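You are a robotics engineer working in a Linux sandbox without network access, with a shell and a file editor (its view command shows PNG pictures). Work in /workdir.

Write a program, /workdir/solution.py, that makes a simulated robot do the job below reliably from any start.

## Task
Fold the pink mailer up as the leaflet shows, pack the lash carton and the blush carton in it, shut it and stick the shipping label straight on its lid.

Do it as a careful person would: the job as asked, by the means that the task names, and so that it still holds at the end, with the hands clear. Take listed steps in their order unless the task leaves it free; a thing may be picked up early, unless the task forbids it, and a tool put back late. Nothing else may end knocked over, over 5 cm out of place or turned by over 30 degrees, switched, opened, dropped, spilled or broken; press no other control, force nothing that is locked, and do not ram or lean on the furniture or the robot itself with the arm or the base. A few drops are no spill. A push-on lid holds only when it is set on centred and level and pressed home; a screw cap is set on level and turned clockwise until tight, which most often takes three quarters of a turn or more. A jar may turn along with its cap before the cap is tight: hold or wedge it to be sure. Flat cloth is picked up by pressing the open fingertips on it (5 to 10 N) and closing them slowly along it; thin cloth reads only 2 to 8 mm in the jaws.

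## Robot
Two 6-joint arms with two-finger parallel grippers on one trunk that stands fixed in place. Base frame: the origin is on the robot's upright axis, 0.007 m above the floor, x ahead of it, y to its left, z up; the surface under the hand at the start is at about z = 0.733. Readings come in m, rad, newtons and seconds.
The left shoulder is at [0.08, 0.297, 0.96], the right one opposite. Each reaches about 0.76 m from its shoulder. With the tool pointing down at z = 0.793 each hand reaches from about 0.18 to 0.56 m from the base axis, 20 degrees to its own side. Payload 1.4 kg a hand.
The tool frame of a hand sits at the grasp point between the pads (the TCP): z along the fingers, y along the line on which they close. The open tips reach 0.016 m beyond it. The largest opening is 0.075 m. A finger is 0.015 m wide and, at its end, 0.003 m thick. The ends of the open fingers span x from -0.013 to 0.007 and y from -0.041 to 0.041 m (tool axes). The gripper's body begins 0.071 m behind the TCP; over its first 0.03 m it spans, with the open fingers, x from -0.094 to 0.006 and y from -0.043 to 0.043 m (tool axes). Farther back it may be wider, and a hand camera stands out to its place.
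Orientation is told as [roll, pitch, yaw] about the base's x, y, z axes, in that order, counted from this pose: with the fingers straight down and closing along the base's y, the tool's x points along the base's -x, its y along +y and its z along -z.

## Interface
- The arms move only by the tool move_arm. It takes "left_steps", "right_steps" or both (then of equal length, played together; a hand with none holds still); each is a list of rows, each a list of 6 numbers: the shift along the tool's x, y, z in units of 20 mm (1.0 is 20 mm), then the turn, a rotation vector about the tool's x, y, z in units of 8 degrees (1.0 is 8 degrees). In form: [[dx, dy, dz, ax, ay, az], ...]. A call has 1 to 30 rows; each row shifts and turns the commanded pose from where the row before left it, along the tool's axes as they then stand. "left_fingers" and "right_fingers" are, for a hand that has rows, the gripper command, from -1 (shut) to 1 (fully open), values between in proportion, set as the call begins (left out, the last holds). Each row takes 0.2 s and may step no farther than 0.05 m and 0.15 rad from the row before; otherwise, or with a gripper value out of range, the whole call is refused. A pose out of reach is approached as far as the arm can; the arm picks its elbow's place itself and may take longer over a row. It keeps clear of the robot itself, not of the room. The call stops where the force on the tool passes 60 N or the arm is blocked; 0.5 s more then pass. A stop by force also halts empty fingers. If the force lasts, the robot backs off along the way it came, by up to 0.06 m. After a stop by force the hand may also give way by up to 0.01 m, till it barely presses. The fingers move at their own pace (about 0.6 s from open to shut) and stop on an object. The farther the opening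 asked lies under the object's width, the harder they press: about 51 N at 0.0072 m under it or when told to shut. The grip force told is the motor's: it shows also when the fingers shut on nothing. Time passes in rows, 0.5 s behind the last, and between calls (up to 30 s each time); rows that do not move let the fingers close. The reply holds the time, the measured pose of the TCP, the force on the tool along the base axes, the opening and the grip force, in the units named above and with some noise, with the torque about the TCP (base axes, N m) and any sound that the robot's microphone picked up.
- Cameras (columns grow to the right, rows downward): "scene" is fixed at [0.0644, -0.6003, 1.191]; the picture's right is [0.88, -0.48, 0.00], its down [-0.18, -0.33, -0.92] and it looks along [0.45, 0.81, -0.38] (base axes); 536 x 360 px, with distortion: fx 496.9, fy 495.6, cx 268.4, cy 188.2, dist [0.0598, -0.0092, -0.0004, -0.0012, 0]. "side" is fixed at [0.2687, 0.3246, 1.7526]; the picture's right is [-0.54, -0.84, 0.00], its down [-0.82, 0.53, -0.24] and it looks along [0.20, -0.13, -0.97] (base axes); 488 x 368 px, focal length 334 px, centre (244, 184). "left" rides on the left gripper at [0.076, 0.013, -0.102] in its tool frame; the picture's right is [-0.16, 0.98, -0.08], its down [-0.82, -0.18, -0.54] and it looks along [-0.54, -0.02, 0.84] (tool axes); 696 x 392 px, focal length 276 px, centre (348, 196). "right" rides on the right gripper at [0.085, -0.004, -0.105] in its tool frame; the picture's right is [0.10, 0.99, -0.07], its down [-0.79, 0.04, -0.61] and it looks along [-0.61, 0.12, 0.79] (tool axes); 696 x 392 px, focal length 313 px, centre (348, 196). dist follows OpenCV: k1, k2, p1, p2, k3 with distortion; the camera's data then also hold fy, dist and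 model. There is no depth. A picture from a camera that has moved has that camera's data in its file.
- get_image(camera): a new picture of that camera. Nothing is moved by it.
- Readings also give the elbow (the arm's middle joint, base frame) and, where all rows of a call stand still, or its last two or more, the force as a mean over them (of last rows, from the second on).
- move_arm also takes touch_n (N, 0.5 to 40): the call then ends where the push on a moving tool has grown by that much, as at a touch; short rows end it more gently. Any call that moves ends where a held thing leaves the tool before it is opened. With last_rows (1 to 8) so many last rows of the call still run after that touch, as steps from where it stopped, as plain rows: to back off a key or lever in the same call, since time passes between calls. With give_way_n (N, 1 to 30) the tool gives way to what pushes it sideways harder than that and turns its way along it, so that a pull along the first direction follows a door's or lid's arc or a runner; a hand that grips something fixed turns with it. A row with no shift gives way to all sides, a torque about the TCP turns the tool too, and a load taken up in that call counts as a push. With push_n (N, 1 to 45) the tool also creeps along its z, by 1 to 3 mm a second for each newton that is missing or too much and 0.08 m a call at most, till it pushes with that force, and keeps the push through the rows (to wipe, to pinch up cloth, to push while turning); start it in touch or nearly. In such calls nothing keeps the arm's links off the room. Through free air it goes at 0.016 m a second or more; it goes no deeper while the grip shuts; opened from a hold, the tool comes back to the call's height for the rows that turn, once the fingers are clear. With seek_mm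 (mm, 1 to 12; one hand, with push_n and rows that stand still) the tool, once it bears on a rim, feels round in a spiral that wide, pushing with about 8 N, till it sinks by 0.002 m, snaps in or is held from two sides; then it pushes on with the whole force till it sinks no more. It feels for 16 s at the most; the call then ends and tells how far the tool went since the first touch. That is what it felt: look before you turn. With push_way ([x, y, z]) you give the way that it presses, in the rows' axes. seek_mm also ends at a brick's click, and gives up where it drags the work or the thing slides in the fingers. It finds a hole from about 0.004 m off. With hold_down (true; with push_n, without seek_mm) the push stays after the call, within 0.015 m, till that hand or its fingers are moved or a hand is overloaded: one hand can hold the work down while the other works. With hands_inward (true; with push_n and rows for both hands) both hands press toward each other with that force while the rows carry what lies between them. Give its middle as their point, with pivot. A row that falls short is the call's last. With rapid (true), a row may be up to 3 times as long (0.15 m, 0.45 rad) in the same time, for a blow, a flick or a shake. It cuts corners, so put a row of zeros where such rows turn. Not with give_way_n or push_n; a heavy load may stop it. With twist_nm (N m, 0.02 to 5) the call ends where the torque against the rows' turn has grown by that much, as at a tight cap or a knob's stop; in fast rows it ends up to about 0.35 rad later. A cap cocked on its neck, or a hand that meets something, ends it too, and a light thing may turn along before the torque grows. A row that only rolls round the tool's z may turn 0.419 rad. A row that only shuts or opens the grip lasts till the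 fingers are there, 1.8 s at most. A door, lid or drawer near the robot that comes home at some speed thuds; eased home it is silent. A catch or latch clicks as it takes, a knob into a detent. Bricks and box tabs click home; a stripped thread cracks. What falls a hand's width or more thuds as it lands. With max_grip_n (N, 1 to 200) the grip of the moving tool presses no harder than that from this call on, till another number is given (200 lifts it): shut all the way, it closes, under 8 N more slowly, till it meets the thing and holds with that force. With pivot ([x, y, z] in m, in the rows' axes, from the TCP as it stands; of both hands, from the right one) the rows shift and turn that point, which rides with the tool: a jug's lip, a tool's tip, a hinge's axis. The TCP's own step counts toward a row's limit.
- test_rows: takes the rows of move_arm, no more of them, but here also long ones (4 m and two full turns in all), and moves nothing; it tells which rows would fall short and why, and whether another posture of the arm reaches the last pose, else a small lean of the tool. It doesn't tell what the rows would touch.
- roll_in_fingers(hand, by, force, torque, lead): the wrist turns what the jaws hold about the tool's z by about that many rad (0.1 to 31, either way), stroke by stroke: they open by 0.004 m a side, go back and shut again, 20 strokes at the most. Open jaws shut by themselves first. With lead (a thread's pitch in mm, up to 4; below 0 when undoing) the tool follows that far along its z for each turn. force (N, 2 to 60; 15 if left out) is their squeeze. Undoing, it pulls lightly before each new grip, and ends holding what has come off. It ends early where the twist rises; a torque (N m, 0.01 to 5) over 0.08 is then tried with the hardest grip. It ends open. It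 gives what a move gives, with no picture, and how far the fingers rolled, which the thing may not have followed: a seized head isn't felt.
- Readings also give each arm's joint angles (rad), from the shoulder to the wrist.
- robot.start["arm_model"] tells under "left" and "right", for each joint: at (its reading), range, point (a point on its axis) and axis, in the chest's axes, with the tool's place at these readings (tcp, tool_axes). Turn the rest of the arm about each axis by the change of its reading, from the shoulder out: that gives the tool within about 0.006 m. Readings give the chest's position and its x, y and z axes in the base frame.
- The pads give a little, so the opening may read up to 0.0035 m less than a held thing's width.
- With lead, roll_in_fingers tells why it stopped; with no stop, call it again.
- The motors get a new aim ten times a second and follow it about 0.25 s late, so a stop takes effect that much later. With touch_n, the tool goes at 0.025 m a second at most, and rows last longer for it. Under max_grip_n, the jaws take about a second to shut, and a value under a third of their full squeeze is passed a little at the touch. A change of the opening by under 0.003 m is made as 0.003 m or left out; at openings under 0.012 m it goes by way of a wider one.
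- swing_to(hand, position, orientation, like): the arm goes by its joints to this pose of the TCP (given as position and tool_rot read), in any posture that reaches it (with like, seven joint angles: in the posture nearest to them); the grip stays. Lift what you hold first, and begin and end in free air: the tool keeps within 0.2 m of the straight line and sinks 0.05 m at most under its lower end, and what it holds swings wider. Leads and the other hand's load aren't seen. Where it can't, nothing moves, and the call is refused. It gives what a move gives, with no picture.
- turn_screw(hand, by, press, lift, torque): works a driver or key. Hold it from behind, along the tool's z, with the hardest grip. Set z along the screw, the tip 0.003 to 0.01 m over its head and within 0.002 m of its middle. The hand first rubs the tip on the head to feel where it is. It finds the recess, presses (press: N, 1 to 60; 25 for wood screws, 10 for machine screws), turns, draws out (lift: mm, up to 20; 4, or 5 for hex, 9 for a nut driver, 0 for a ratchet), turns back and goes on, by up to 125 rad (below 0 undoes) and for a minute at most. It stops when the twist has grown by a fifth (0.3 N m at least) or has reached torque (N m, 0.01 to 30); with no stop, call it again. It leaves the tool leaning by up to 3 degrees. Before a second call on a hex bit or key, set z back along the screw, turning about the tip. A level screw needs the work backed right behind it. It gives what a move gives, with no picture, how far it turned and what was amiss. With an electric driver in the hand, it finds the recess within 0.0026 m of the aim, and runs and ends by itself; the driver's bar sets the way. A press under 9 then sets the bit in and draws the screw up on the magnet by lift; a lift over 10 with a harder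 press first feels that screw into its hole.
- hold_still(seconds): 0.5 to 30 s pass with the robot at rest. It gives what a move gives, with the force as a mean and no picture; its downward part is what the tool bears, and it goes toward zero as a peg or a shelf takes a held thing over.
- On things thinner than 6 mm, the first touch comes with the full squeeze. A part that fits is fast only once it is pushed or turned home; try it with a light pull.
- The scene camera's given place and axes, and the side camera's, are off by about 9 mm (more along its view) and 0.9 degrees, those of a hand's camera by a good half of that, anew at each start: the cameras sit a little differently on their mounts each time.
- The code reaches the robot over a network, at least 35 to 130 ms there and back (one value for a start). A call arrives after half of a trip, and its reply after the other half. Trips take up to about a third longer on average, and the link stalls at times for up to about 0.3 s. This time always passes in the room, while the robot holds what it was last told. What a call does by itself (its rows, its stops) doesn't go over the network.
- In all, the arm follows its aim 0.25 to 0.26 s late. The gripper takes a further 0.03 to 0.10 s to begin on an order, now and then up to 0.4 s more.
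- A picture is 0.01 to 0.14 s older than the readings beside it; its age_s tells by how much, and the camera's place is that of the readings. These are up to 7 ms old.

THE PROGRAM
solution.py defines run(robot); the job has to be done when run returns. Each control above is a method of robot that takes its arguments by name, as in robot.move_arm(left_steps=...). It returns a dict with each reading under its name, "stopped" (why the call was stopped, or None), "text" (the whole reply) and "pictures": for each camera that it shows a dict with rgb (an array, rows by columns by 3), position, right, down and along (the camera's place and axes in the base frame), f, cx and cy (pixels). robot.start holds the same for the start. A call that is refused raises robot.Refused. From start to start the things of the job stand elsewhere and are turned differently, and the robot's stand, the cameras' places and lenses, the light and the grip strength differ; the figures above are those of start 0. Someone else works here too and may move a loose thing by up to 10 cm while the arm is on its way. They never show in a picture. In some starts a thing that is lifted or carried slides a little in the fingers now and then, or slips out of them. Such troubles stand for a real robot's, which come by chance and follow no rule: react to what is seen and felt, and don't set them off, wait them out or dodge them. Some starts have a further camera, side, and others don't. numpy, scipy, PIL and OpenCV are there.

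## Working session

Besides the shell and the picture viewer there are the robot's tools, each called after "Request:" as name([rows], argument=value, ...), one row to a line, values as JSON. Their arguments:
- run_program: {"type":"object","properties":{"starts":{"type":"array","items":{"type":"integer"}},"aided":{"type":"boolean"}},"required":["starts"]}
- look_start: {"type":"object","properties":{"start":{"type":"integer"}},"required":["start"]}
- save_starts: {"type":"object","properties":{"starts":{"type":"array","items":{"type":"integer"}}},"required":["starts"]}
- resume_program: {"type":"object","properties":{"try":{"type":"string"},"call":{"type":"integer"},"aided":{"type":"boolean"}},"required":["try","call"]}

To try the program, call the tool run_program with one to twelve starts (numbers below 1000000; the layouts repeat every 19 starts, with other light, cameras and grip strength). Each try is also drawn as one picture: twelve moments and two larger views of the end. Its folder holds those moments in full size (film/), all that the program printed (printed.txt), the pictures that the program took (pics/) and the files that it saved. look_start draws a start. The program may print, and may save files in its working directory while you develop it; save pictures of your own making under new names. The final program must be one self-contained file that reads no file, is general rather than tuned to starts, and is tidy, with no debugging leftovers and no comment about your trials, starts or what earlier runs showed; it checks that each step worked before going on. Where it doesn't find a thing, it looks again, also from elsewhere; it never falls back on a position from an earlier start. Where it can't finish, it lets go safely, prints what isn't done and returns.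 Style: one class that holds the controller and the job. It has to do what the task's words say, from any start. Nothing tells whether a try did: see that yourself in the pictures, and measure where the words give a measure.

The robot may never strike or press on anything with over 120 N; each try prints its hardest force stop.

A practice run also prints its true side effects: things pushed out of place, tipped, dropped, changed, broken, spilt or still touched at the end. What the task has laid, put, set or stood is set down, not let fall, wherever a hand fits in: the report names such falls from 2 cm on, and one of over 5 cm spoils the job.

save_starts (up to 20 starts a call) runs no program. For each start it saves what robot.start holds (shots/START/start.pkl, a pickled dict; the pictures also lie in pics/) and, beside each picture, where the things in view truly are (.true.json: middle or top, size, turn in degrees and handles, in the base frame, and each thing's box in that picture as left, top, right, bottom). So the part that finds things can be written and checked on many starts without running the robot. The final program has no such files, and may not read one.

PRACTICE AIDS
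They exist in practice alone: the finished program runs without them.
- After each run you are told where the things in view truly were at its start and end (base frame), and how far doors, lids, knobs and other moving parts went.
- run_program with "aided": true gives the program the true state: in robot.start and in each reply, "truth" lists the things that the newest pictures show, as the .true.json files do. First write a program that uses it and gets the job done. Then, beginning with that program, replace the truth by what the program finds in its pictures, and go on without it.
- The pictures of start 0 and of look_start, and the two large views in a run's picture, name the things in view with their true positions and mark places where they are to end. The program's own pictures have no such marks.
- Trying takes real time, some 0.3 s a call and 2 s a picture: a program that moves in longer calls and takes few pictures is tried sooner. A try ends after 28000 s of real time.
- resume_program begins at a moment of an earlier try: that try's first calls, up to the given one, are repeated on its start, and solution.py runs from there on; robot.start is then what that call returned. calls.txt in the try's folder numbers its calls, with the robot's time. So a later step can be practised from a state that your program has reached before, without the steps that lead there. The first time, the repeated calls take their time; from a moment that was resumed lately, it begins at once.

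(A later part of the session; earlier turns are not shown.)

View /workdir/v/s0_scene.png

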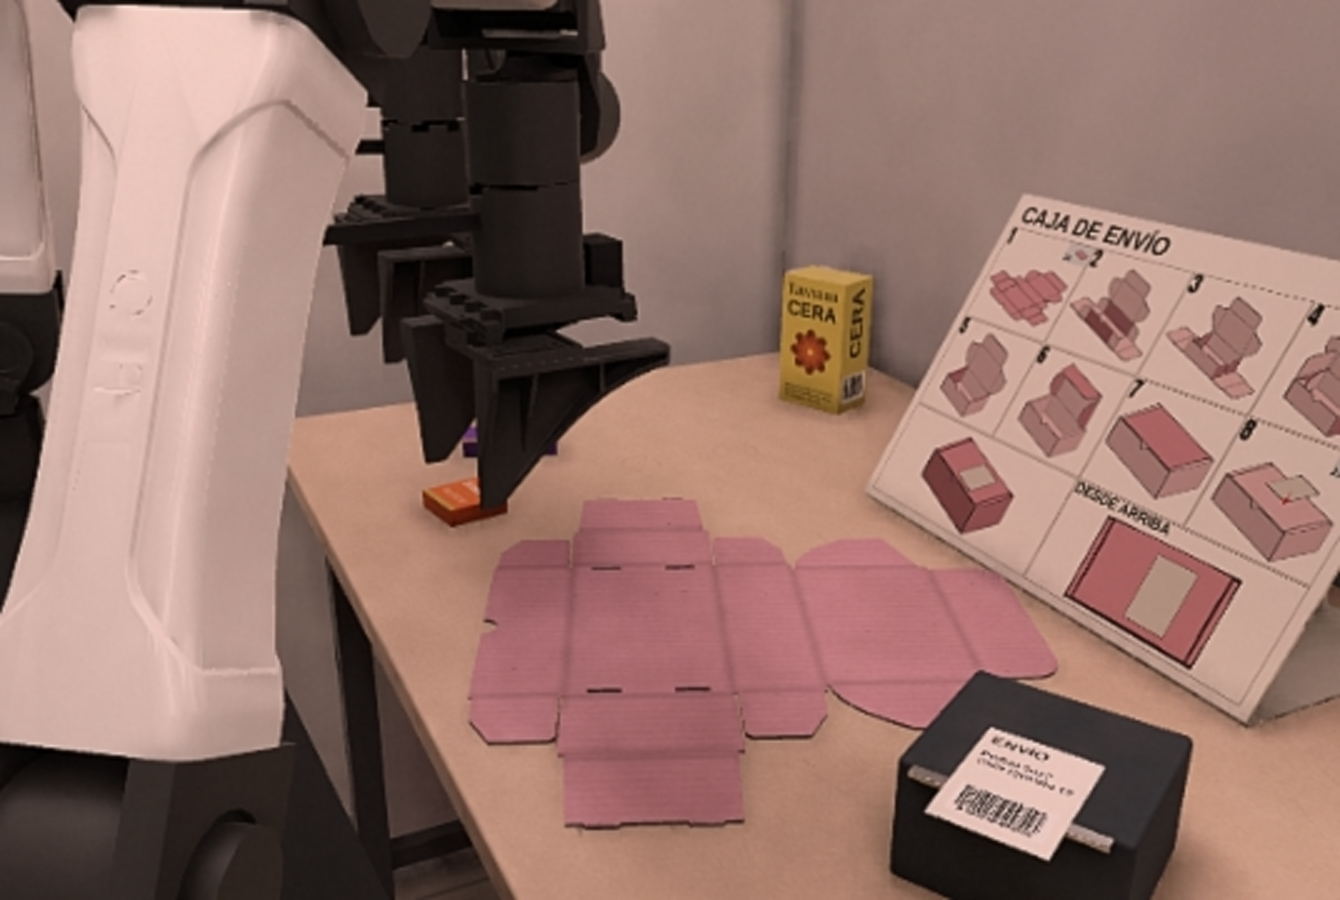

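View /workdir/v/sides.png

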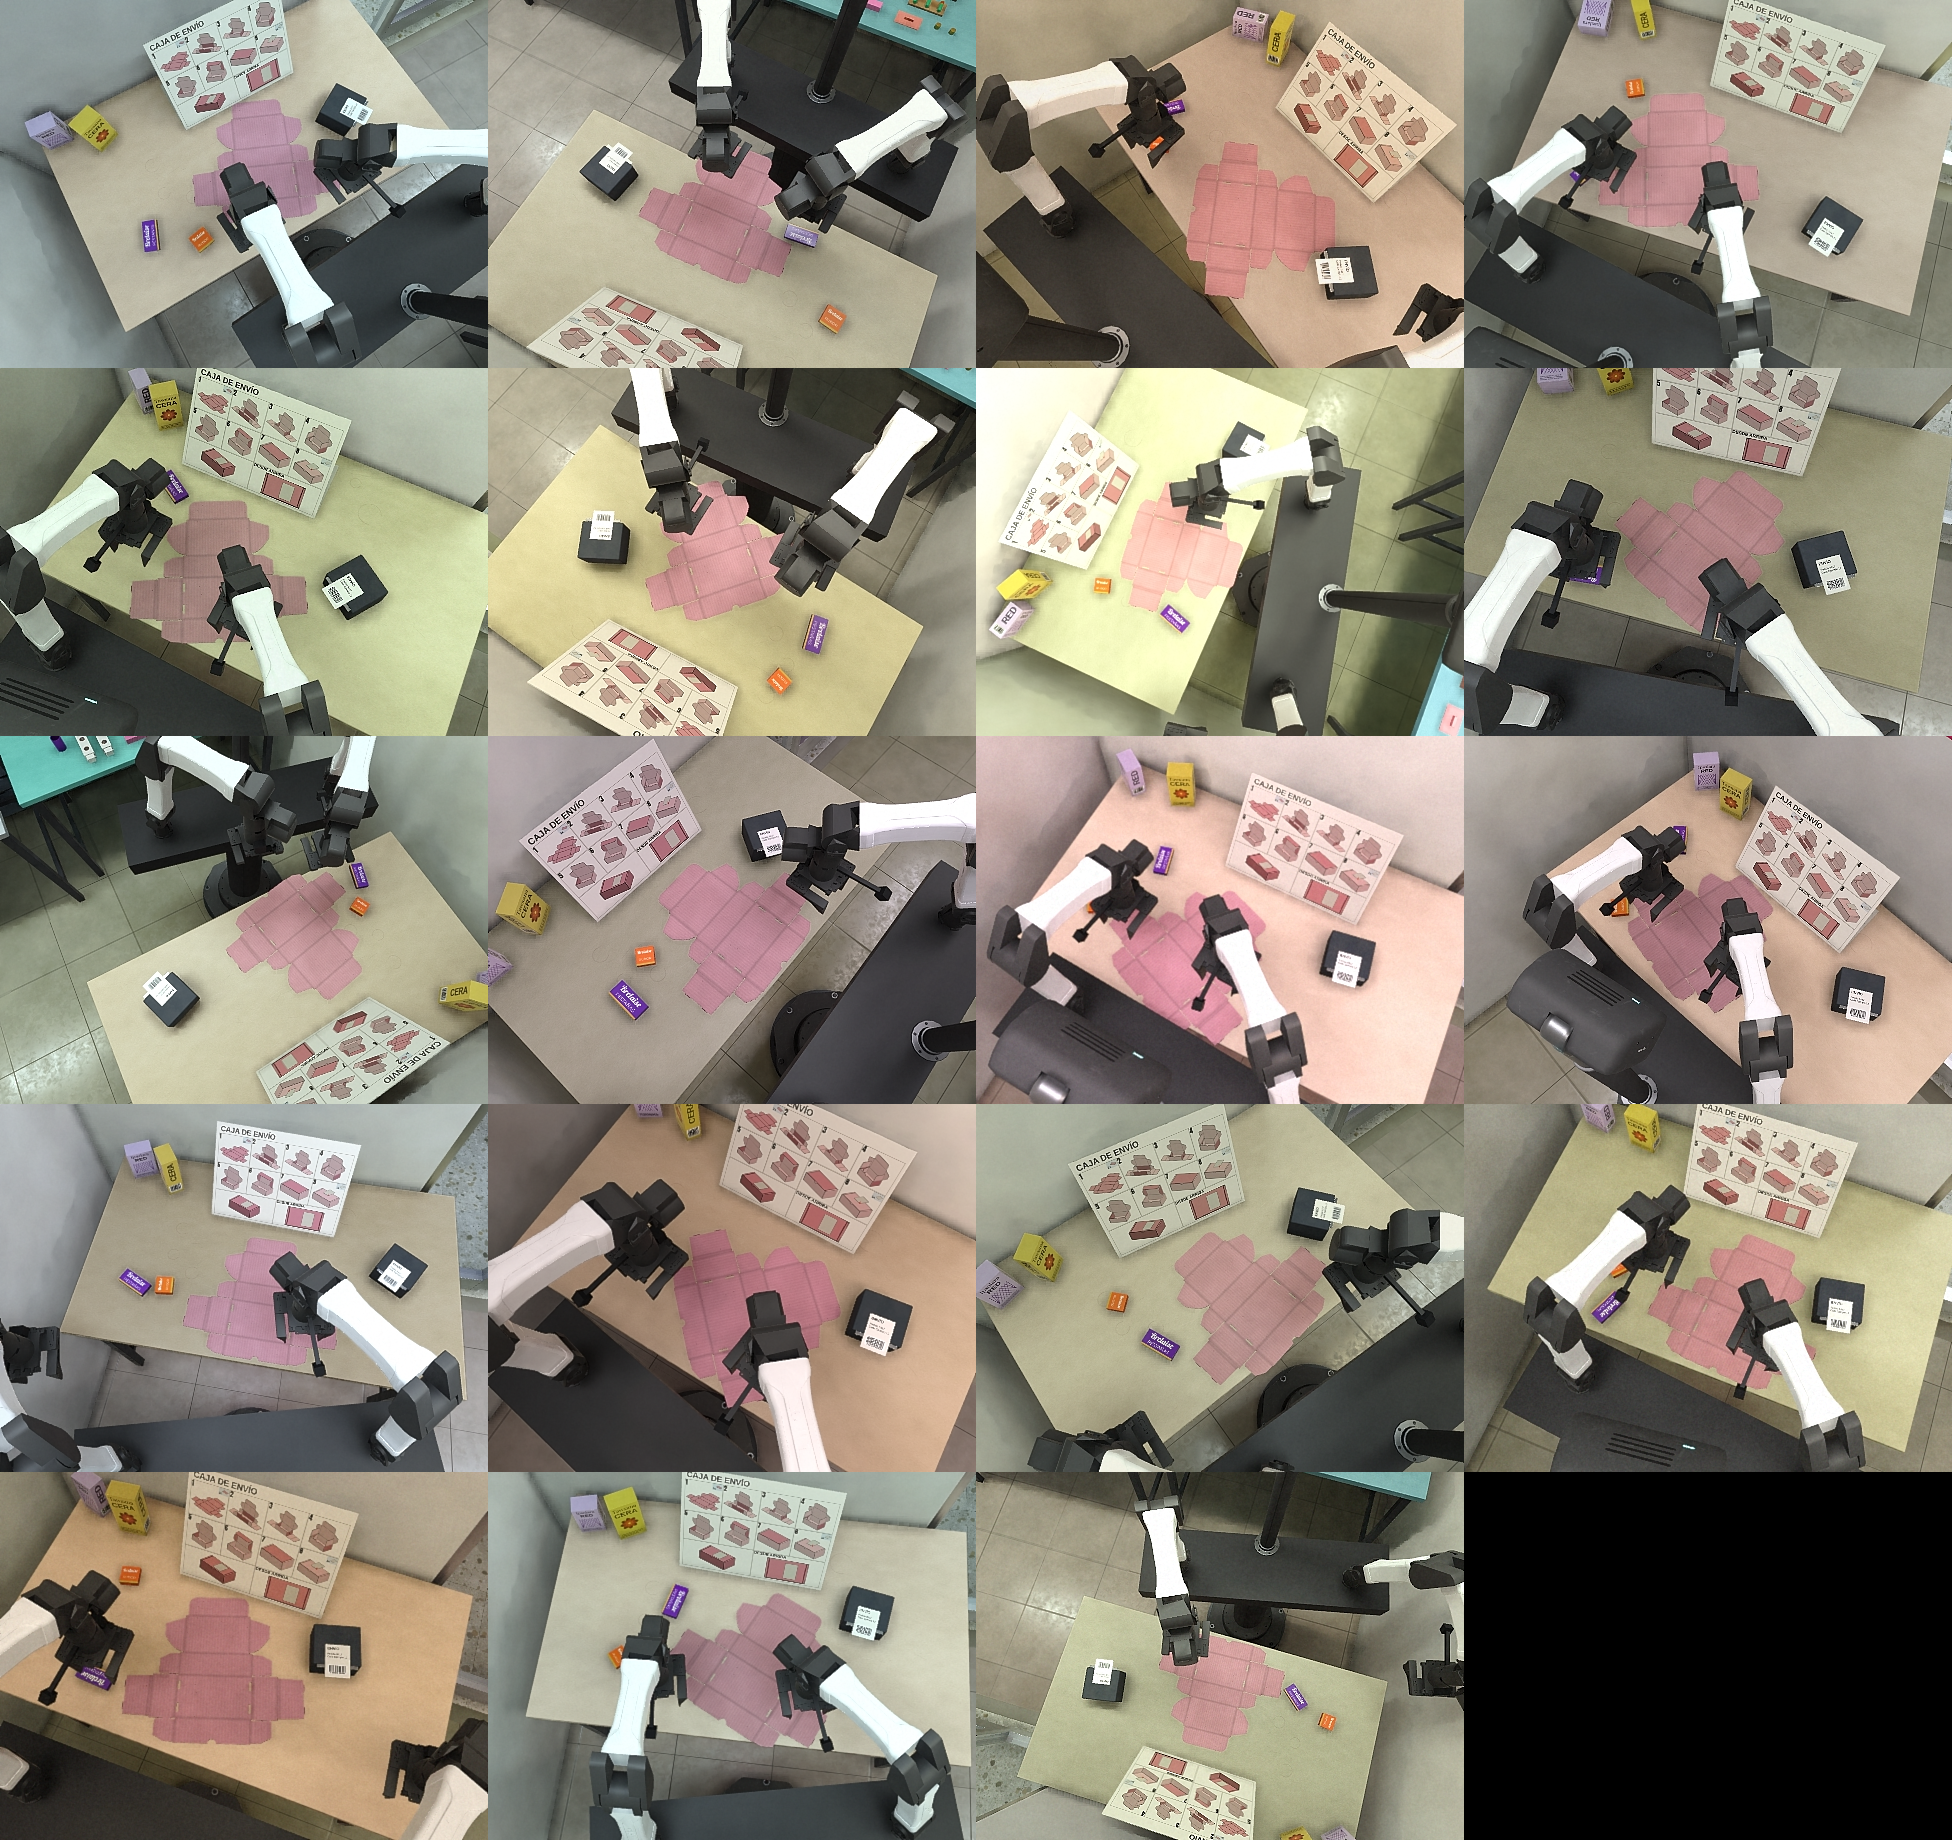

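```bash
cd /workdir; python3 -c "
import cv2,numpy as np
for c in ['scene','left','right']:
    ims=[cv2.imread(f'shots/{i}/pics/000_{c}.png') for i in range(19)]
    print([i.shape for i in ims])
    h,w=ims[0].shape[:2]; s=488/w; sz=(488,int(h*s))
    ims=[cv2.resize(i,sz,interpolation=cv2.INTER_AREA) for i in ims]+[np.zeros((sz[1],sz[0],3),np.uint8)]
    cv2.imwrite(f'v/{c}s.png',np.vstack([np.hstack(ims[i*4:i*4+4]) for i in range(5)]))
"
cat > tab.py <<'E'
import json,glob,pickle,numpy as np,sys
def truth(i):
    T={}
    for f in glob.glob(f'shots/{i}/pics/*.true.json'):
        for t in json.load(open(f))['things']: T[t['name']]=t
    return T
if __name__=='__main__':
  names=set()
  for i in range(19):
    T=truth(i); names|=set(T)
    d=pickle.load(open(f'shots/{i}/start.pkl','rb'))
    print(i,'L',d['left_position'],'R',d['right_position'],'scene',d['pictures']['scene']['position'],d['pictures']['scene']['f'],'side',d['pictures']['side']['position'])
    for n in ['pink mailer','lash carton','blush carton','shipping label']:
        t=T.get(n)
        if t: print('   ',n,t['centre'],t['size'],t['yaw'],t['tilt'])
  print(names)
E
python3 tab.py
```

```text
[(360, 536, 3), (360, 536, 3), (360, 536, 3), (360, 536, 3), (360, 536, 3), (360, 536, 3), (360, 536, 3), (360, 536, 3), (360, 536, 3), (360, 536, 3), (360, 536, 3), (360, 536, 3), (360, 536, 3), (360, 536, 3), (360, 536, 3), (360, 536, 3), (360, 536, 3), (360, 536, 3), (360, 536, 3)]
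[(392, 696, 3), (392, 696, 3), (392, 696, 3), (392, 696, 3), (392, 696, 3), (392, 696, 3), (392, 696, 3), (392, 696, 3), (392, 696, 3), (392, 696, 3), (392, 696, 3), (392, 696, 3), (392, 696, 3), (392, 696, 3), (392, 696, 3), (392, 696, 3), (392, 696, 3), (392, 696, 3), (392, 696, 3)]
[(392, 696, 3), (392, 696, 3), (392, 696, 3), (392, 696, 3), (392, 696, 3), (392, 696, 3), (392, 696, 3), (392, 696, 3), (392, 696, 3), (392, 696, 3), (392, 696, 3), (392, 696, 3), (392, 696, 3), (392, 696, 3), (392, 696, 3), (392, 696, 3), (392, 696, 3), (392, 696, 3), (392, 696, 3)]
0 L [0.3022, 0.256, 0.9474] R [0.2722, 0.0045, 0.9468] scene [ 0.0644 -0.6003  1.191 ] 496.9 side [0.2687 0.3246 1.7526]
    pink mailer [0.448, 0.125, 0.734] [0.196, 0.113, 0.003] -116.0 0
    lash carton [0.499, 0.513, 0.742] [0.092, 0.044, 0.018] -24.0 0
    blush carton [0.406, 0.391, 0.741] [0.056, 0.056, 0.017] -83.0 0
    shipping label [0.472, -0.224, 0.808] [0.06, 0.085, 0.0] -63.0 0
1 L [0.307, 0.1291, 0.9648] R [0.3106, -0.119, 0.9639] scene [ 0.2657 -0.9242  1.2062] 482.3 side [0.6692 0.1091 1.8185]
    pink mailer [0.48, -0.071, 0.751] [0.196, 0.113, 0.003] 98.0 0
    lash carton [0.362, 0.16, 0.759] [0.093, 0.044, 0.018] -79.0 0
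    blush carton [0.524, 0.339, 0.758] [0.055, 0.055, 0.017] 86.0 0
    shipping label [0.455, -0.429, 0.825] [0.06, 0.085, 0.0] -96.0 0
2 L [0.3061, 0.2481, 0.9486] R [0.369, -0.4608, 0.9487] scene [ 0.693  -0.8335  1.2093] 477.5 side [ 0.0973 -0.1904  1.7629]
    pink mailer [0.403, 0.031, 0.736] [0.196, 0.113, 0.003] -145.0 0
    lash carton [0.534, 0.415, 0.743] [0.089, 0.042, 0.017] 149.0 0
    blush carton [0.425, 0.345, 0.744] [0.056, 0.056, 0.019] 123.0 0
    shipping label [0.435, -0.27, 0.81] [0.06, 0.085, 0.0] -135.0 0
3 L [0.3228, 0.2289, 0.9453] R [0.3243, -0.0763, 0.9444] scene [ 0.3597 -0.8847  1.065 ] 501.8 side [ 0.173  -0.1485  2.1306]
    pink mailer [0.447, 0.091, 0.732] [0.196, 0.113, 0.003] -61.0 0
    lash carton [0.367, 0.349, 0.739] [0.096, 0.045, 0.017] -21.0 0
    blush carton [0.655, 0.348, 0.739] [0.051, 0.051, 0.017] 36.0 0
    shipping label [0.482, -0.341, 0.805] [0.06, 0.085, 0.0] -98.0 0
4 L [0.3163, 0.2358, 0.9765] R [0.2671, -0.0569, 0.9553] scene [ 0.0386 -0.671   1.051 ] 482.3 side [ 0.0484 -0.1794  2.0181]
    pink mailer [0.383, 0.061, 0.742] [0.196, 0.113, 0.003] -61.0 0
    lash carton [0.612, 0.335, 0.749] [0.098, 0.046, 0.016] -119.0 0
    blush carton [0.444, 0.355, 0.75] [0.055, 0.055, 0.017] -107.0 0
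    shipping label [0.52, -0.219, 0.816] [0.06, 0.085, 0.0] -123.0 0
5 L [0.3224, 0.2325, 1.0153] R [0.3257, -0.0724, 0.9491] scene [ 0.2795 -0.7572  1.2049] 465.0 side [0.567  0.1562 1.7584]
    pink mailer [0.424, 0.062, 0.737] [0.196, 0.113, 0.003] 134.0 0
    lash carton [0.475, 0.383, 0.744] [0.102, 0.048, 0.016] 7.0 0
    blush carton [0.636, 0.342, 0.745] [0.05, 0.05, 0.019] -109.0 0
    shipping label [0.467, -0.303, 0.81] [0.06, 0.085, 0.0] -67.0 0
6 L [0.2837, 0.4362, 1.0161] R [0.3427, -0.1895, 0.9576] scene [-0.0619 -0.8097  1.3029] 468.4 side [0.3088 0.032  1.8801]
    pink mailer [0.543, -0.074, 0.745] [0.196, 0.113, 0.003] 85.0 0
    lash carton [0.442, 0.169, 0.751] [0.101, 0.048, 0.016] 150.0 0
    blush carton [0.713, 0.104, 0.752] [0.051, 0.051, 0.018] -174.0 0
    shipping label [0.279, -0.461, 0.818] [0.06, 0.085, 0.0] -108.0 0
7 L [0.3305, 0.2577, 0.9561] R [0.2665, -0.0555, 0.9569] scene [ 0.197  -0.7301  1.232 ] 492.0 side [ 0.255  -0.0045  1.7715]
    pink mailer [0.438, 0.067, 0.744] [0.196, 0.113, 0.003] -120.0 0
    lash carton [0.371, 0.334, 0.751] [0.103, 0.049, 0.017] 91.0 0
    blush carton [0.466, 0.375, 0.751] [0.048, 0.048, 0.017] -131.0 0
    shipping label [0.464, -0.27, 0.817] [0.06, 0.085, 0.0] -65.0 0
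8 L [0.307, 0.1342, 0.9525] R [0.2654, -0.0643, 1.0] scene [ 0.0517 -0.7958  1.246 ] 477.5 side [ 0.743  -0.2081  1.8027]
    pink mailer [0.439, 0.029, 0.739] [0.196, 0.113, 0.003] -67.0 0
    lash carton [0.352, 0.321, 0.745] [0.091, 0.043, 0.016] -5.0 0
    blush carton [0.463, 0.28, 0.747] [0.049, 0.049, 0.019] 39.0 0
    shipping label [0.562, -0.421, 0.812] [0.06, 0.085, 0.0] -58.0 0
9 L [0.2852, 0.5681, 0.9544] R [0.3196, -0.0941, 0.9534] scene [ 0.1466 -0.6401  1.1709] 496.9 side [0.2714 0.3288 1.7695]
    pink mailer [0.439, 0.037, 0.74] [0.196, 0.113, 0.003] -90.0 0
    lash carton [0.579, 0.375, 0.748] [0.101, 0.048, 0.018] 176.0 0
    blush carton [0.628, 0.262, 0.748] [0.05, 0.05, 0.018] -131.0 0
    shipping label [0.562, -0.211, 0.814] [0.06, 0.085, 0.0] -124.0 0
10 L [0.2752, 0.2828, 0.9628] R [0.2729, 0.011, 0.9624] scene [ 0.1596 -0.7355  1.1147] 472.8 side [ 0.0026 -0.1646  2.0752]
    pink mailer [0.301, 0.164, 0.749] [0.196, 0.113, 0.003] -108.0 0
    lash carton [0.575, 0.371, 0.756] [0.089, 0.042, 0.017] 18.0 0
    blush carton [0.356, 0.461, 0.757] [0.05, 0.05, 0.019] -146.0 0
    shipping label [0.512, -0.244, 0.823] [0.06, 0.085, 0.0] -78.0 0
11 L [0.2734, 0.2856, 0.9884] R [0.272, 0.0141, 0.9597] scene [ 0.6919 -0.7144  1.1749] 474.2 side [-0.0279 -0.2122  2.129 ]
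    pink mailer [0.342, 0.224, 0.747] [0.196, 0.113, 0.003] -103.0 0
    lash carton [0.593, 0.473, 0.754] [0.1, 0.047, 0.016] 39.0 0
    blush carton [0.294, 0.443, 0.754] [0.053, 0.053, 0.017] 48.0 0
    shipping label [0.499, -0.273, 0.821] [0.06, 0.085, 0.0] -63.0 0
12 L [0.267, 0.4625, 0.9853] R [0.308, -0.1291, 0.979] scene [ 0.0526 -0.8695  1.2333] 477.5 side [0.0999 0.0331 1.8229]
    pink mailer [0.431, -0.052, 0.739] [0.196, 0.113, 0.003] -104.0 0
    lash carton [0.59, 0.329, 0.746] [0.097, 0.046, 0.017] -130.0 0
    blush carton [0.572, 0.235, 0.747] [0.054, 0.054, 0.019] -6.0 0
    shipping label [0.515, -0.459, 0.813] [0.06, 0.085, 0.0] -136.0 0
13 L [0.283, 0.274, 0.9826] R [0.2726, -0.016, 0.9495] scene [ 0.2144 -0.6476  1.1453] 472.8 side [ 0.2151 -0.0318  1.7408]
    pink mailer [0.391, 0.144, 0.737] [0.196, 0.113, 0.003] -127.0 0
    lash carton [0.451, 0.528, 0.744] [0.1, 0.047, 0.017] 107.0 0
    blush carton [0.397, 0.434, 0.745] [0.052, 0.052, 0.019] -50.0 0
    shipping label [0.56, -0.177, 0.811] [0.06, 0.085, 0.0] -73.0 0
14 L [0.2152, 0.5084, 1.0155] R [0.2662, -0.0663, 0.9923] scene [ 0.2224 -0.7417  1.1019] 477.5 side [0.2392 0.3295 1.7602]
    pink mailer [0.401, 0.072, 0.741] [0.196, 0.113, 0.003] -77.0 0
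    lash carton [0.481, 0.36, 0.748] [0.097, 0.046, 0.018] -154.0 0
    blush carton [0.652, 0.398, 0.748] [0.049, 0.049, 0.018] 136.0 0
    shipping label [0.524, -0.24, 0.815] [0.06, 0.085, 0.0] -49.0 0
15 L [0.3207, 0.2294, 1.0161] R [0.267, -0.0556, 0.9557] scene [ 0.1523 -0.7461  1.0604] 477.5 side [ 0.0412 -0.0501  2.0903]
    pink mailer [0.354, 0.031, 0.743] [0.196, 0.113, 0.003] -89.0 0
    lash carton [0.266, 0.363, 0.75] [0.089, 0.042, 0.018] 163.0 0
    blush carton [0.383, 0.398, 0.751] [0.053, 0.053, 0.018] -34.0 0
    shipping label [0.498, -0.21, 0.817] [0.06, 0.085, 0.0] -74.0 0
16 L [0.3123, 0.2424, 0.9612] R [0.2895, -0.4203, 0.9583] scene [ 0.5253 -0.8899  1.2115] 482.3 side [ 0.1434 -0.1401  1.8147]
    pink mailer [0.403, 0.027, 0.748] [0.196, 0.113, 0.003] -72.0 0
    lash carton [0.348, 0.333, 0.755] [0.093, 0.044, 0.018] 87.0 0
    blush carton [0.651, 0.378, 0.755] [0.053, 0.053, 0.017] -75.0 0
    shipping label [0.575, -0.238, 0.821] [0.06, 0.085, 0.0] -74.0 0
17 L [0.373, 0.2358, 0.9573] R [0.3229, -0.0882, 0.9572] scene [ 0.4987 -0.7532  1.2753] 414.3 side [0.1488 0.0966 2.0986]
    pink mailer [0.446, 0.031, 0.745] [0.196, 0.113, 0.003] -128.0 0
    lash carton [0.711, 0.212, 0.752] [0.095, 0.045, 0.017] 154.0 0
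    blush carton [0.557, 0.375, 0.752] [0.048, 0.048, 0.018] -151.0 0
    shipping label [0.576, -0.304, 0.818] [0.06, 0.085, 0.0] -112.0 0
18 L [0.3648, 0.4754, 0.9438] R [0.3173, -0.2311, 1.0037] scene [ 0.1263 -0.9186  1.2541] 477.5 side [ 0.525  -0.1174  1.8885]
    pink mailer [0.401, -0.124, 0.732] [0.196, 0.113, 0.003] -99.0 0
    lash carton [0.479, 0.153, 0.739] [0.091, 0.043, 0.018] 37.0 0
    blush carton [0.557, 0.27, 0.74] [0.049, 0.049, 0.019] -18.0 0
    shipping label [0.446, -0.536, 0.805] [0.06, 0.085, 0.0] -91.0 0
{'pink mailer front wall', 'pink mailer right inner wall', 'pink mailer right wall top', 'pink mailer left inner wall', 'pink mailer right back ear', 'shipping label', 'pink mailer right lid wing', 'pink mailer back wall', 'blush carton', 'lash carton', 'pink mailer right front ear', 'pink mailer left back ear', 'pink mailer', 'pink mailer tuck flap', 'pink mailer left outer wall', 'pink mailer inside', 'pink mailer lid', 'pink mailer left front ear', 'label feeder', 'pink mailer right outer wall', 'pink mailer left wall top', 'pink mailer left lid wing'}
```

View /workdir/v/scenes.png

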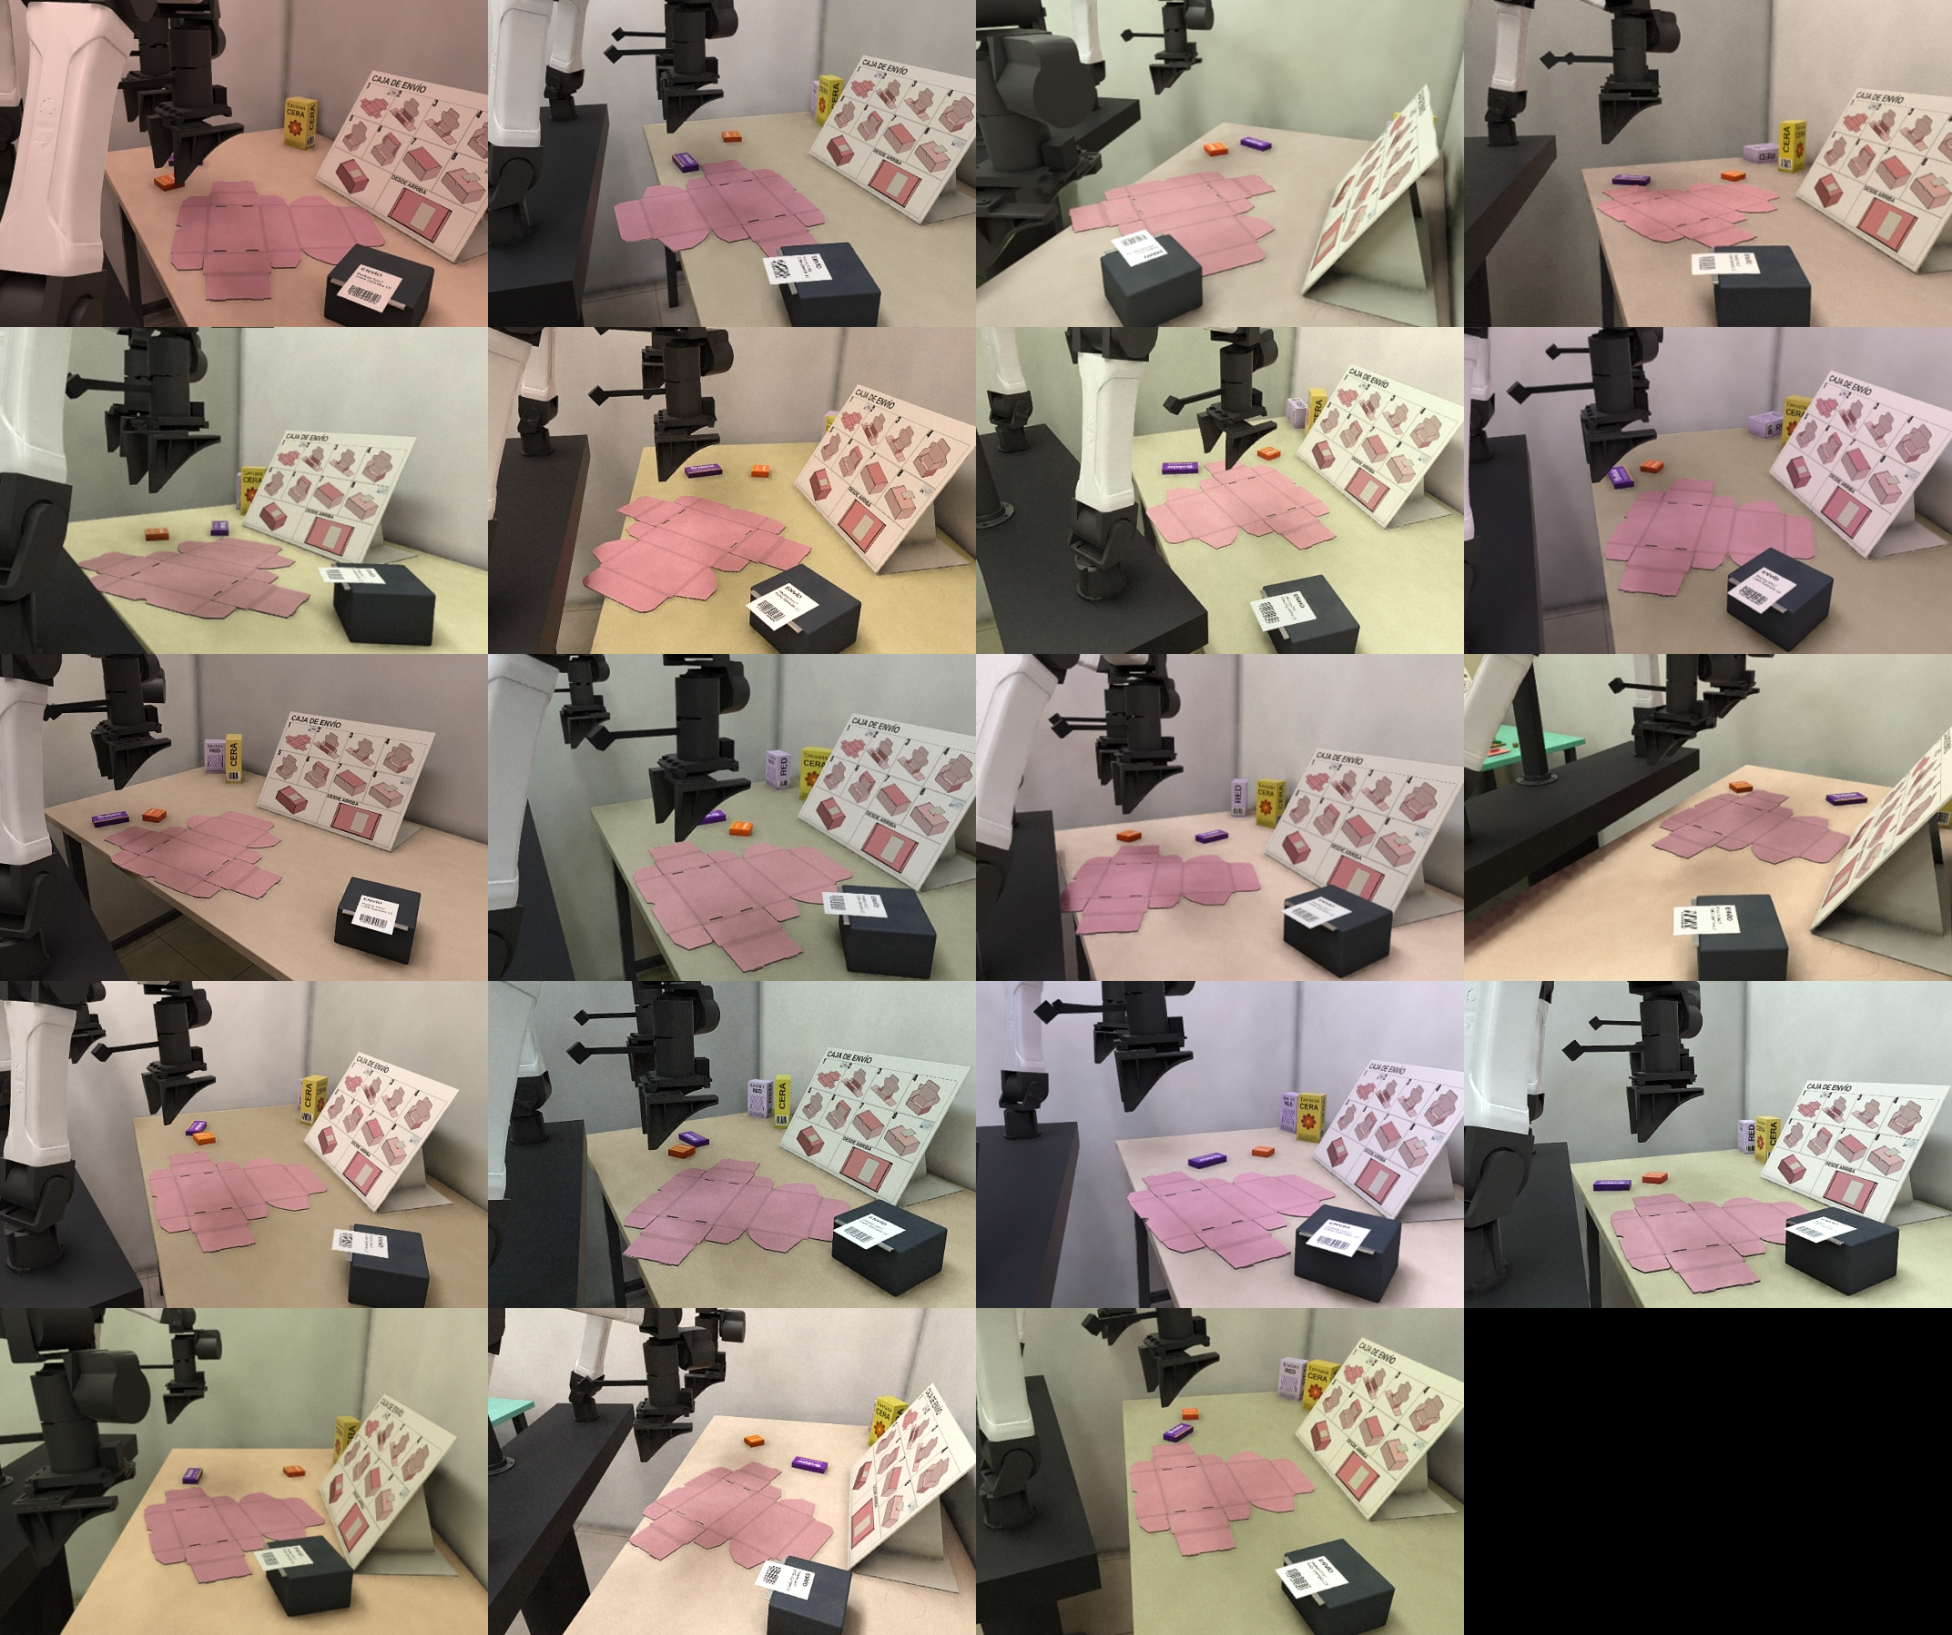

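View /workdir/v/s0_left.png

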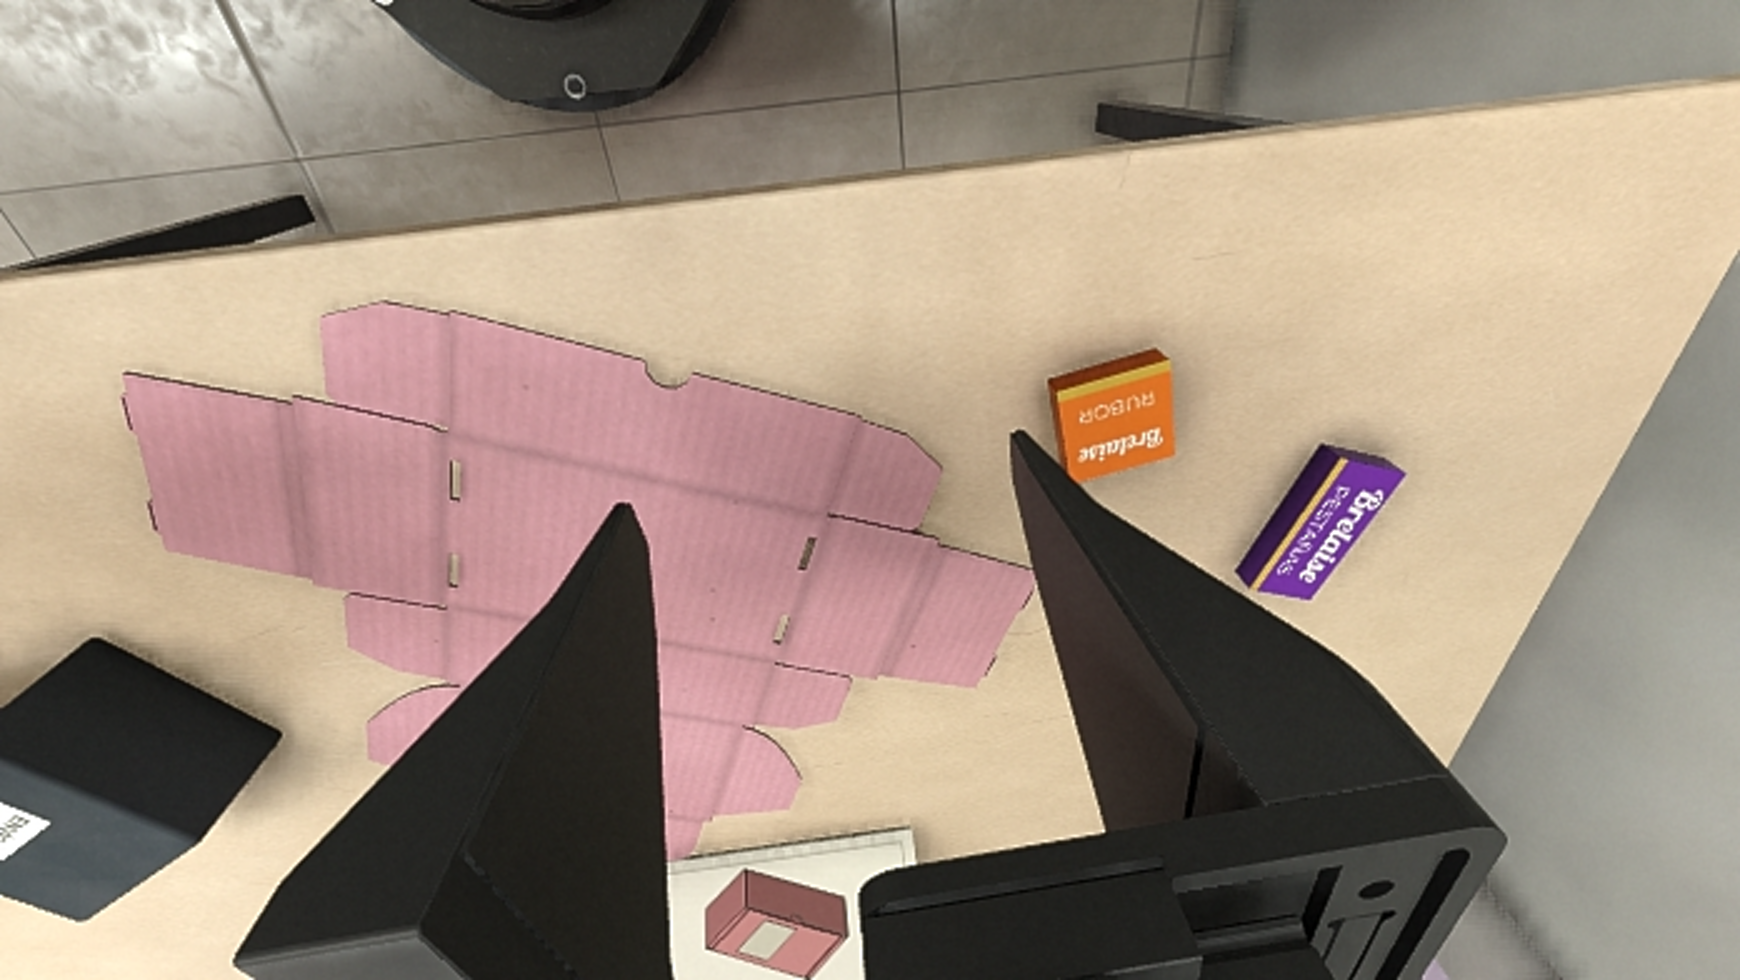

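```bash
cd /workdir; mkdir -p dev; cat > dev/base0.py <<'E'
import numpy as np, pickle, time, os, sys
from scipy.spatial.transform import Rotation as Rot
R0=np.diag([-1.,1,-1])
np.set_printoptions(precision=4,suppress=True,linewidth=200)
def rpy(r,p,y,deg=True): return Rot.from_euler('xyz',[r,p,y],degrees=deg).as_matrix()@R0
def rv(R): return Rot.from_matrix(R).as_rotvec()
def ex(v): return Rot.from_rotvec(v).as_matrix()
class B:
    def __init__(s,robot):
        s.r=robot; s.last=robot.start; s.log=[('start',{},robot.start,None)]
        s.cmd={h:s.meas(h) for h in('left','right')}
    def meas(s,h): return np.array(s.last[h+'_position']),rpy(*s.last[h+'_tool_rot'],deg=False)
    def call(s,name,**k):
        t=time.time(); r=getattr(s.r,name)(**k)
        if 'left_position' in r: s.last=r
        r=dict(r); r['real']=time.time()-t
        s.log.append((name,k,r,{h:(a.copy(),b.copy()) for h,(a,b) in s.cmd.items()})); return r
    def go(s,h,p,R,step=0.03,ang=0.14,**k):
        p=np.array(p,float); p0,Ra=s.cmd[h]; w=rv(Ra.T@R)
        n=int(max(1,np.ceil(np.linalg.norm(p-p0)/step),np.ceil(np.linalg.norm(w)/ang)))
        rows=[]
        for i in range(n):
            Ri=Ra@ex(w*i/n); rows.append(list(Ri.T@(p-p0)/n/0.02)+list(w/n/np.radians(8)))
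        s.cmd[h]=(p,R)
        for i in range(0,n,30): r=s.call('move_arm',**{h+'_steps':rows[i:i+30]},**k)
        m=s.meas(h)
        print(h,'t',r['time'],'real %.1f'%r['real'],'cmd',p,'err mm',((m[0]-p)*1000).round(1),'deg',np.degrees(rv(m[1]@R.T)).round(1),'F',r[h+'_wrist_force'],r['stopped'],list(r.get('pictures',{})))
        return r
    def pic(s,c):
        r=s.call('get_image',camera=c); print('pic',c,'real %.1f'%r['real'],r.get('time')); return r
    def save(s): pickle.dump(s.log,open('log.pkl','wb'))
E
cat > dev/e1.py <<'E'
def run(robot):
    b=B(robot)
    print(os.getcwd(), os.cpu_count())
    try:
        r=b.go('right',[0.3,-0.25,0.95],rpy(0,0,0)); print(r['text']); print(r.keys())
        r=b.go('left',[0.3,0.256,0.95],rpy(0,0,0))
        r=b.go('left',[0.3,0.256,0.95],rpy(0,0,0))
        r=b.go('left',[0.3,0.256,0.95],rpy(0,0,0))
        r=b.go('left',[0.45,0.15,1.0],rpy(0,-20,-20)); r=b.pic('left'); print(r['text']); print(r.keys()); print(r.get('truth'))
        r=b.go('left',[0.62,0.08,0.95],rpy(0,-25,-5)); b.pic('left')
        r=b.go('left',[0.68,0.16,0.86],rpy(0,-15,0)); b.pic('left')
        r=b.go('left',[0.68,0.03,0.86],rpy(0,-15,0)); b.pic('left');b.pic('scene');b.pic('side')
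        r=b.go('left',[0.4,0.15,0.9],rpy(0,0,0)); b.pic('left')
        r=b.go('left',[0.4,0.15,0.9],rpy(0,0,0),left_fingers=-1); b.pic('left');print(r['text'])
    finally: b.save()
E
cat dev/base0.py dev/e1.py > solution.py
```

```text
(no output)
```

Request:
run_program(starts=[0], aided=true)

```text
start 0: the program ran to its end; ended at 14 s after 18 calls; force stops 0; side effects: none; picture: runs/002_start0/film.png
truly, at the start (base frame, m): pink mailer middle [0.448, 0.125, 0.734], turned -116.0 degrees; lash carton middle [0.499, 0.513, 0.742], turned -24.0 degrees; pink mailer inside top [0.452, 0.124, 0.736], turned -116.0 degrees; blush carton middle [0.406, 0.391, 0.741], turned -83.0 degrees; shipping label middle [0.472, -0.224, 0.808], turned -63.0 degrees; pink mailer right front ear middle [0.317, 0.057, 0.734], turned to -0.0 degrees (shut 90.0, open 0.0); pink mailer right inner wall middle [0.36, -0.053, 0.734], turned to 0.0 degrees (shut 90.0, open 0.0); pink mailer right wall top middle [0.375, -0.022, 0.734], turned to 0.0 degrees (shut 90.0, open 0.0); pink mailer right outer wall middle [0.39, 0.009, 0.734], turned to -0.0 degrees (shut 90.0, open 0.0); pink mailer front wall middle [0.37, 0.164, 0.734], turned to 0.0 degrees (shut 90.0, open 0.0); pink mailer left front ear middle [0.424, 0.271, 0.734], turned to -0.0 degrees (shut 90.0, open 0.0); pink mailer right back ear middle [0.472, -0.021, 0.734], turned to 0.0 degrees (shut 90.0, open 0.0); pink mailer left outer wall middle [0.506, 0.242, 0.734], turned to -0.0 degrees (shut 90.0, open 0.0); pink mailer left wall top middle [0.521, 0.273, 0.734], turned to 0.0 degrees (shut 90.0, open 0.0); pink mailer left inner wall middle [0.537, 0.304, 0.734], turned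 to 0.0 degrees (shut 90.0, open 0.0); pink mailer back wall middle [0.527, 0.086, 0.734], turned to -0.0 degrees (shut 90.0, open 0.0)
truly, at the end (base frame, m): pink mailer middle [0.448, 0.125, 0.734], turned -116.0 degrees; lash carton middle [0.499, 0.513, 0.742], turned -24.0 degrees; pink mailer inside top [0.452, 0.124, 0.736], turned -116.0 degrees; blush carton middle [0.406, 0.391, 0.741], turned -83.0 degrees; shipping label middle [0.472, -0.224, 0.808], turned -63.0 degrees; pink mailer front wall middle [0.37, 0.164, 0.734], turned to 0.0 degrees (shut 90.0, open 0.0); pink mailer left front ear middle [0.424, 0.271, 0.734], turned to -0.0 degrees (shut 90.0, open 0.0); label feeder middle [0.508, -0.206, 0.77], turned -63.0 degrees; pink mailer right inner wall middle [0.36, -0.053, 0.734], turned to 0.0 degrees (shut 90.0, open 0.0); pink mailer right front ear middle [0.317, 0.057, 0.734], turned to -0.0 degrees (shut 90.0, open 0.0); pink mailer left outer wall middle [0.506, 0.242, 0.734], turned to -0.0 degrees (shut 90.0, open 0.0); pink mailer right wall top middle [0.375, -0.022, 0.734], turned to 0.0 degrees (shut 90.0, open 0.0); pink mailer left wall top middle [0.521, 0.273, 0.734], turned to 0.0 degrees (shut 90.0, open 0.0); pink mailer left inner wall middle [0.537, 0.304, 0.734], turned to 0.0 degrees (shut 90.0, open 0.0); pink mailer right outer wall middle [0.39, 0.009, 0.734], turned to -0.0 degrees (shut 90.0, open 0.0); pink mailer right back ear middle [0.472, -0.021, 0.734], turned to 0.0 degrees (shut 90.0, open 0.0)
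truly, parts that move: pink mailer right front ear turns from 90 (shut) to 0 (open) degrees: -0 at the start, -0 to -0 on the way, -0 at the end; pink mailer right inner wall turns from 90 (shut) to 0 (open) degrees: 0 at the start, 0 to 0 on the way, 0 at the end; pink mailer right wall top turns from 90 (shut) to 0 (open) degrees: 0 at the start, 0 to 0 on the way, 0 at the end; pink mailer right outer wall turns from 90 (shut) to 0 (open) degrees: -0 at the start, -0 to -0 on the way, -0 at the end; pink mailer front wall turns from 90 (shut) to 0 (open) degrees: 0 at the start, 0 to 0 on the way, 0 at the end; pink mailer left front ear turns from 90 (shut) to 0 (open) degrees: -0 at the start, -0 to -0 on the way, -0 at the end; pink mailer right back ear turns from 90 (shut) to 0 (open) degrees: 0 at the start, 0 to 0 on the way, 0 at the end; pink mailer left outer wall turns from 90 (shut) to 0 (open) degrees: -0 at the start, -0 to -0 on the way, -0 at the end
025, 0.734], 'now': 0.0, 'shut_open': [90.0, 0.0]}, {'name': 'pink mailer left wall top', 'centre': [0.521, 0.273, 0.734], 'moves': 'turns', 'axis': [0.9, -0.44, 0.0], 'pivot': [0.52, 0.27, 0.734], 'now': 0.0, 'shut_open': [90.0, 0.0]}, {'name': 'pink mailer right outer wall', 'centre': [0.39, 0.009, 0.734], 'moves': 'turns', 'axis': [-0.9, 0.44, 0.0], 'pivot': [0.404, 0.037, 0.734], 'now': -0.0, 'shut_open': [90.0, 0.0]}, {'name': 'pink mailer right front ear', 'centre': [0.317, 0.057, 0.734], 'handles': [[0.312, 0.037, 0.734]], 'moves': 'turns', 'axis': [-0.9, 0.44, 0.0], 'pivot': [0.326, 0.08, 0.734], 'now': -0.0, 'shut_open': [90.0, 0.0]}, {'name': 'pink mailer right back ear', 'centre': [0.472, -0.021, 0.734], 'handles': [[0.46, -0.036, 0.734]], 'moves': 'turns', 'axis': [-0.9, 0.44, 0.0], 'pivot': [0.485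, 0.001, 0.734], 'now': 0.0, 'shut_open': [90.0, 0.0]}]
left t 8.2 real 1.4 cmd [0.62 0.08 0.95] err mm [-70.9  31.3  19.9] deg [ 0.4  2.  -6.6] F [-2.0, 1.1, -1.6] None []
pic left real 0.5 None
left t 9.1 real 0.5 cmd [0.68 0.16 0.86] err mm [-128.7  -45.3  102.4] deg [ -0.6  -7.3 -11.3] F [5.2, -1.9, 0.4] None []
pic left real 0.4 None
left t 9.9 real 0.6 cmd [0.68 0.03 0.86] err mm [-133.6   70.6  102.5] deg [ -0.6  -7.5 -11.1] F [0.1, 0.3, 0.1] None []
pic left real 0.5 None
pic scene real 0.5 None
pic side real 0.3 None
left t 12.9 real 2.3 cmd [0.4  0.15 0.9 ] err mm [-109.7  117.2   63.4] deg [ -0.4  -7.7 -10.9] F [2.7, -0.3, 1.6] None []
pic left real 0.6 None
left t 14.1 real 0.9 cmd [0.4  0.15 0.9 ] err mm [-109.9  117.5   63.3] deg [ -0.6  -7.7 -11.2] F [0.1, -0.1, 0.6] None []
pic left real 0.5 None
time: 14.1
left_position: [0.2901, 0.2675, 0.9633]
left_tool_rot: [0.002, -0.135, -0.196]
left_wrist_force: [0.1, -0.1, 0.6]
left_mean force: [0.42, -0.32, 0.08]
left_torque: [0.04, -0.04, 0.02]
left_gripper_width: 0.0
left_finger_force: 35.7
left_joint angles: [0.145, -0.105, 0.0, 1.977, 1.136, 1.566, -0.049]
left_elbow: [0.052, 0.3009, 1.2232]
right_position: [0.2997, -0.2494, 0.9514]
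right_tool_rot: [-0.005, 0.002, 0.0]
right_wrist_force: [0.8, 0.5, 0.5]
right_mean force: [0.94, 0.07, 0.07]
right_torque: [-0.04, -0.05, -0.02]
right_gripper_width: 0.0749
right_finger_force: 0.1
right_joint angles: [0.18, 0.07, 0.0, 1.866, 1.208, 1.576, 0.18]
right_elbow: [0.0979, -0.2931, 1.223]
left joints allow a turn about the tool's z of: [2.094, -2.269]
chest position: [-0.0, -0.0, 0.9601]
chest axes: [[1.0, 0.0, 0.0], [0.0, 1.0, 0.0], [0.0, 0.0, 1.0]]
```

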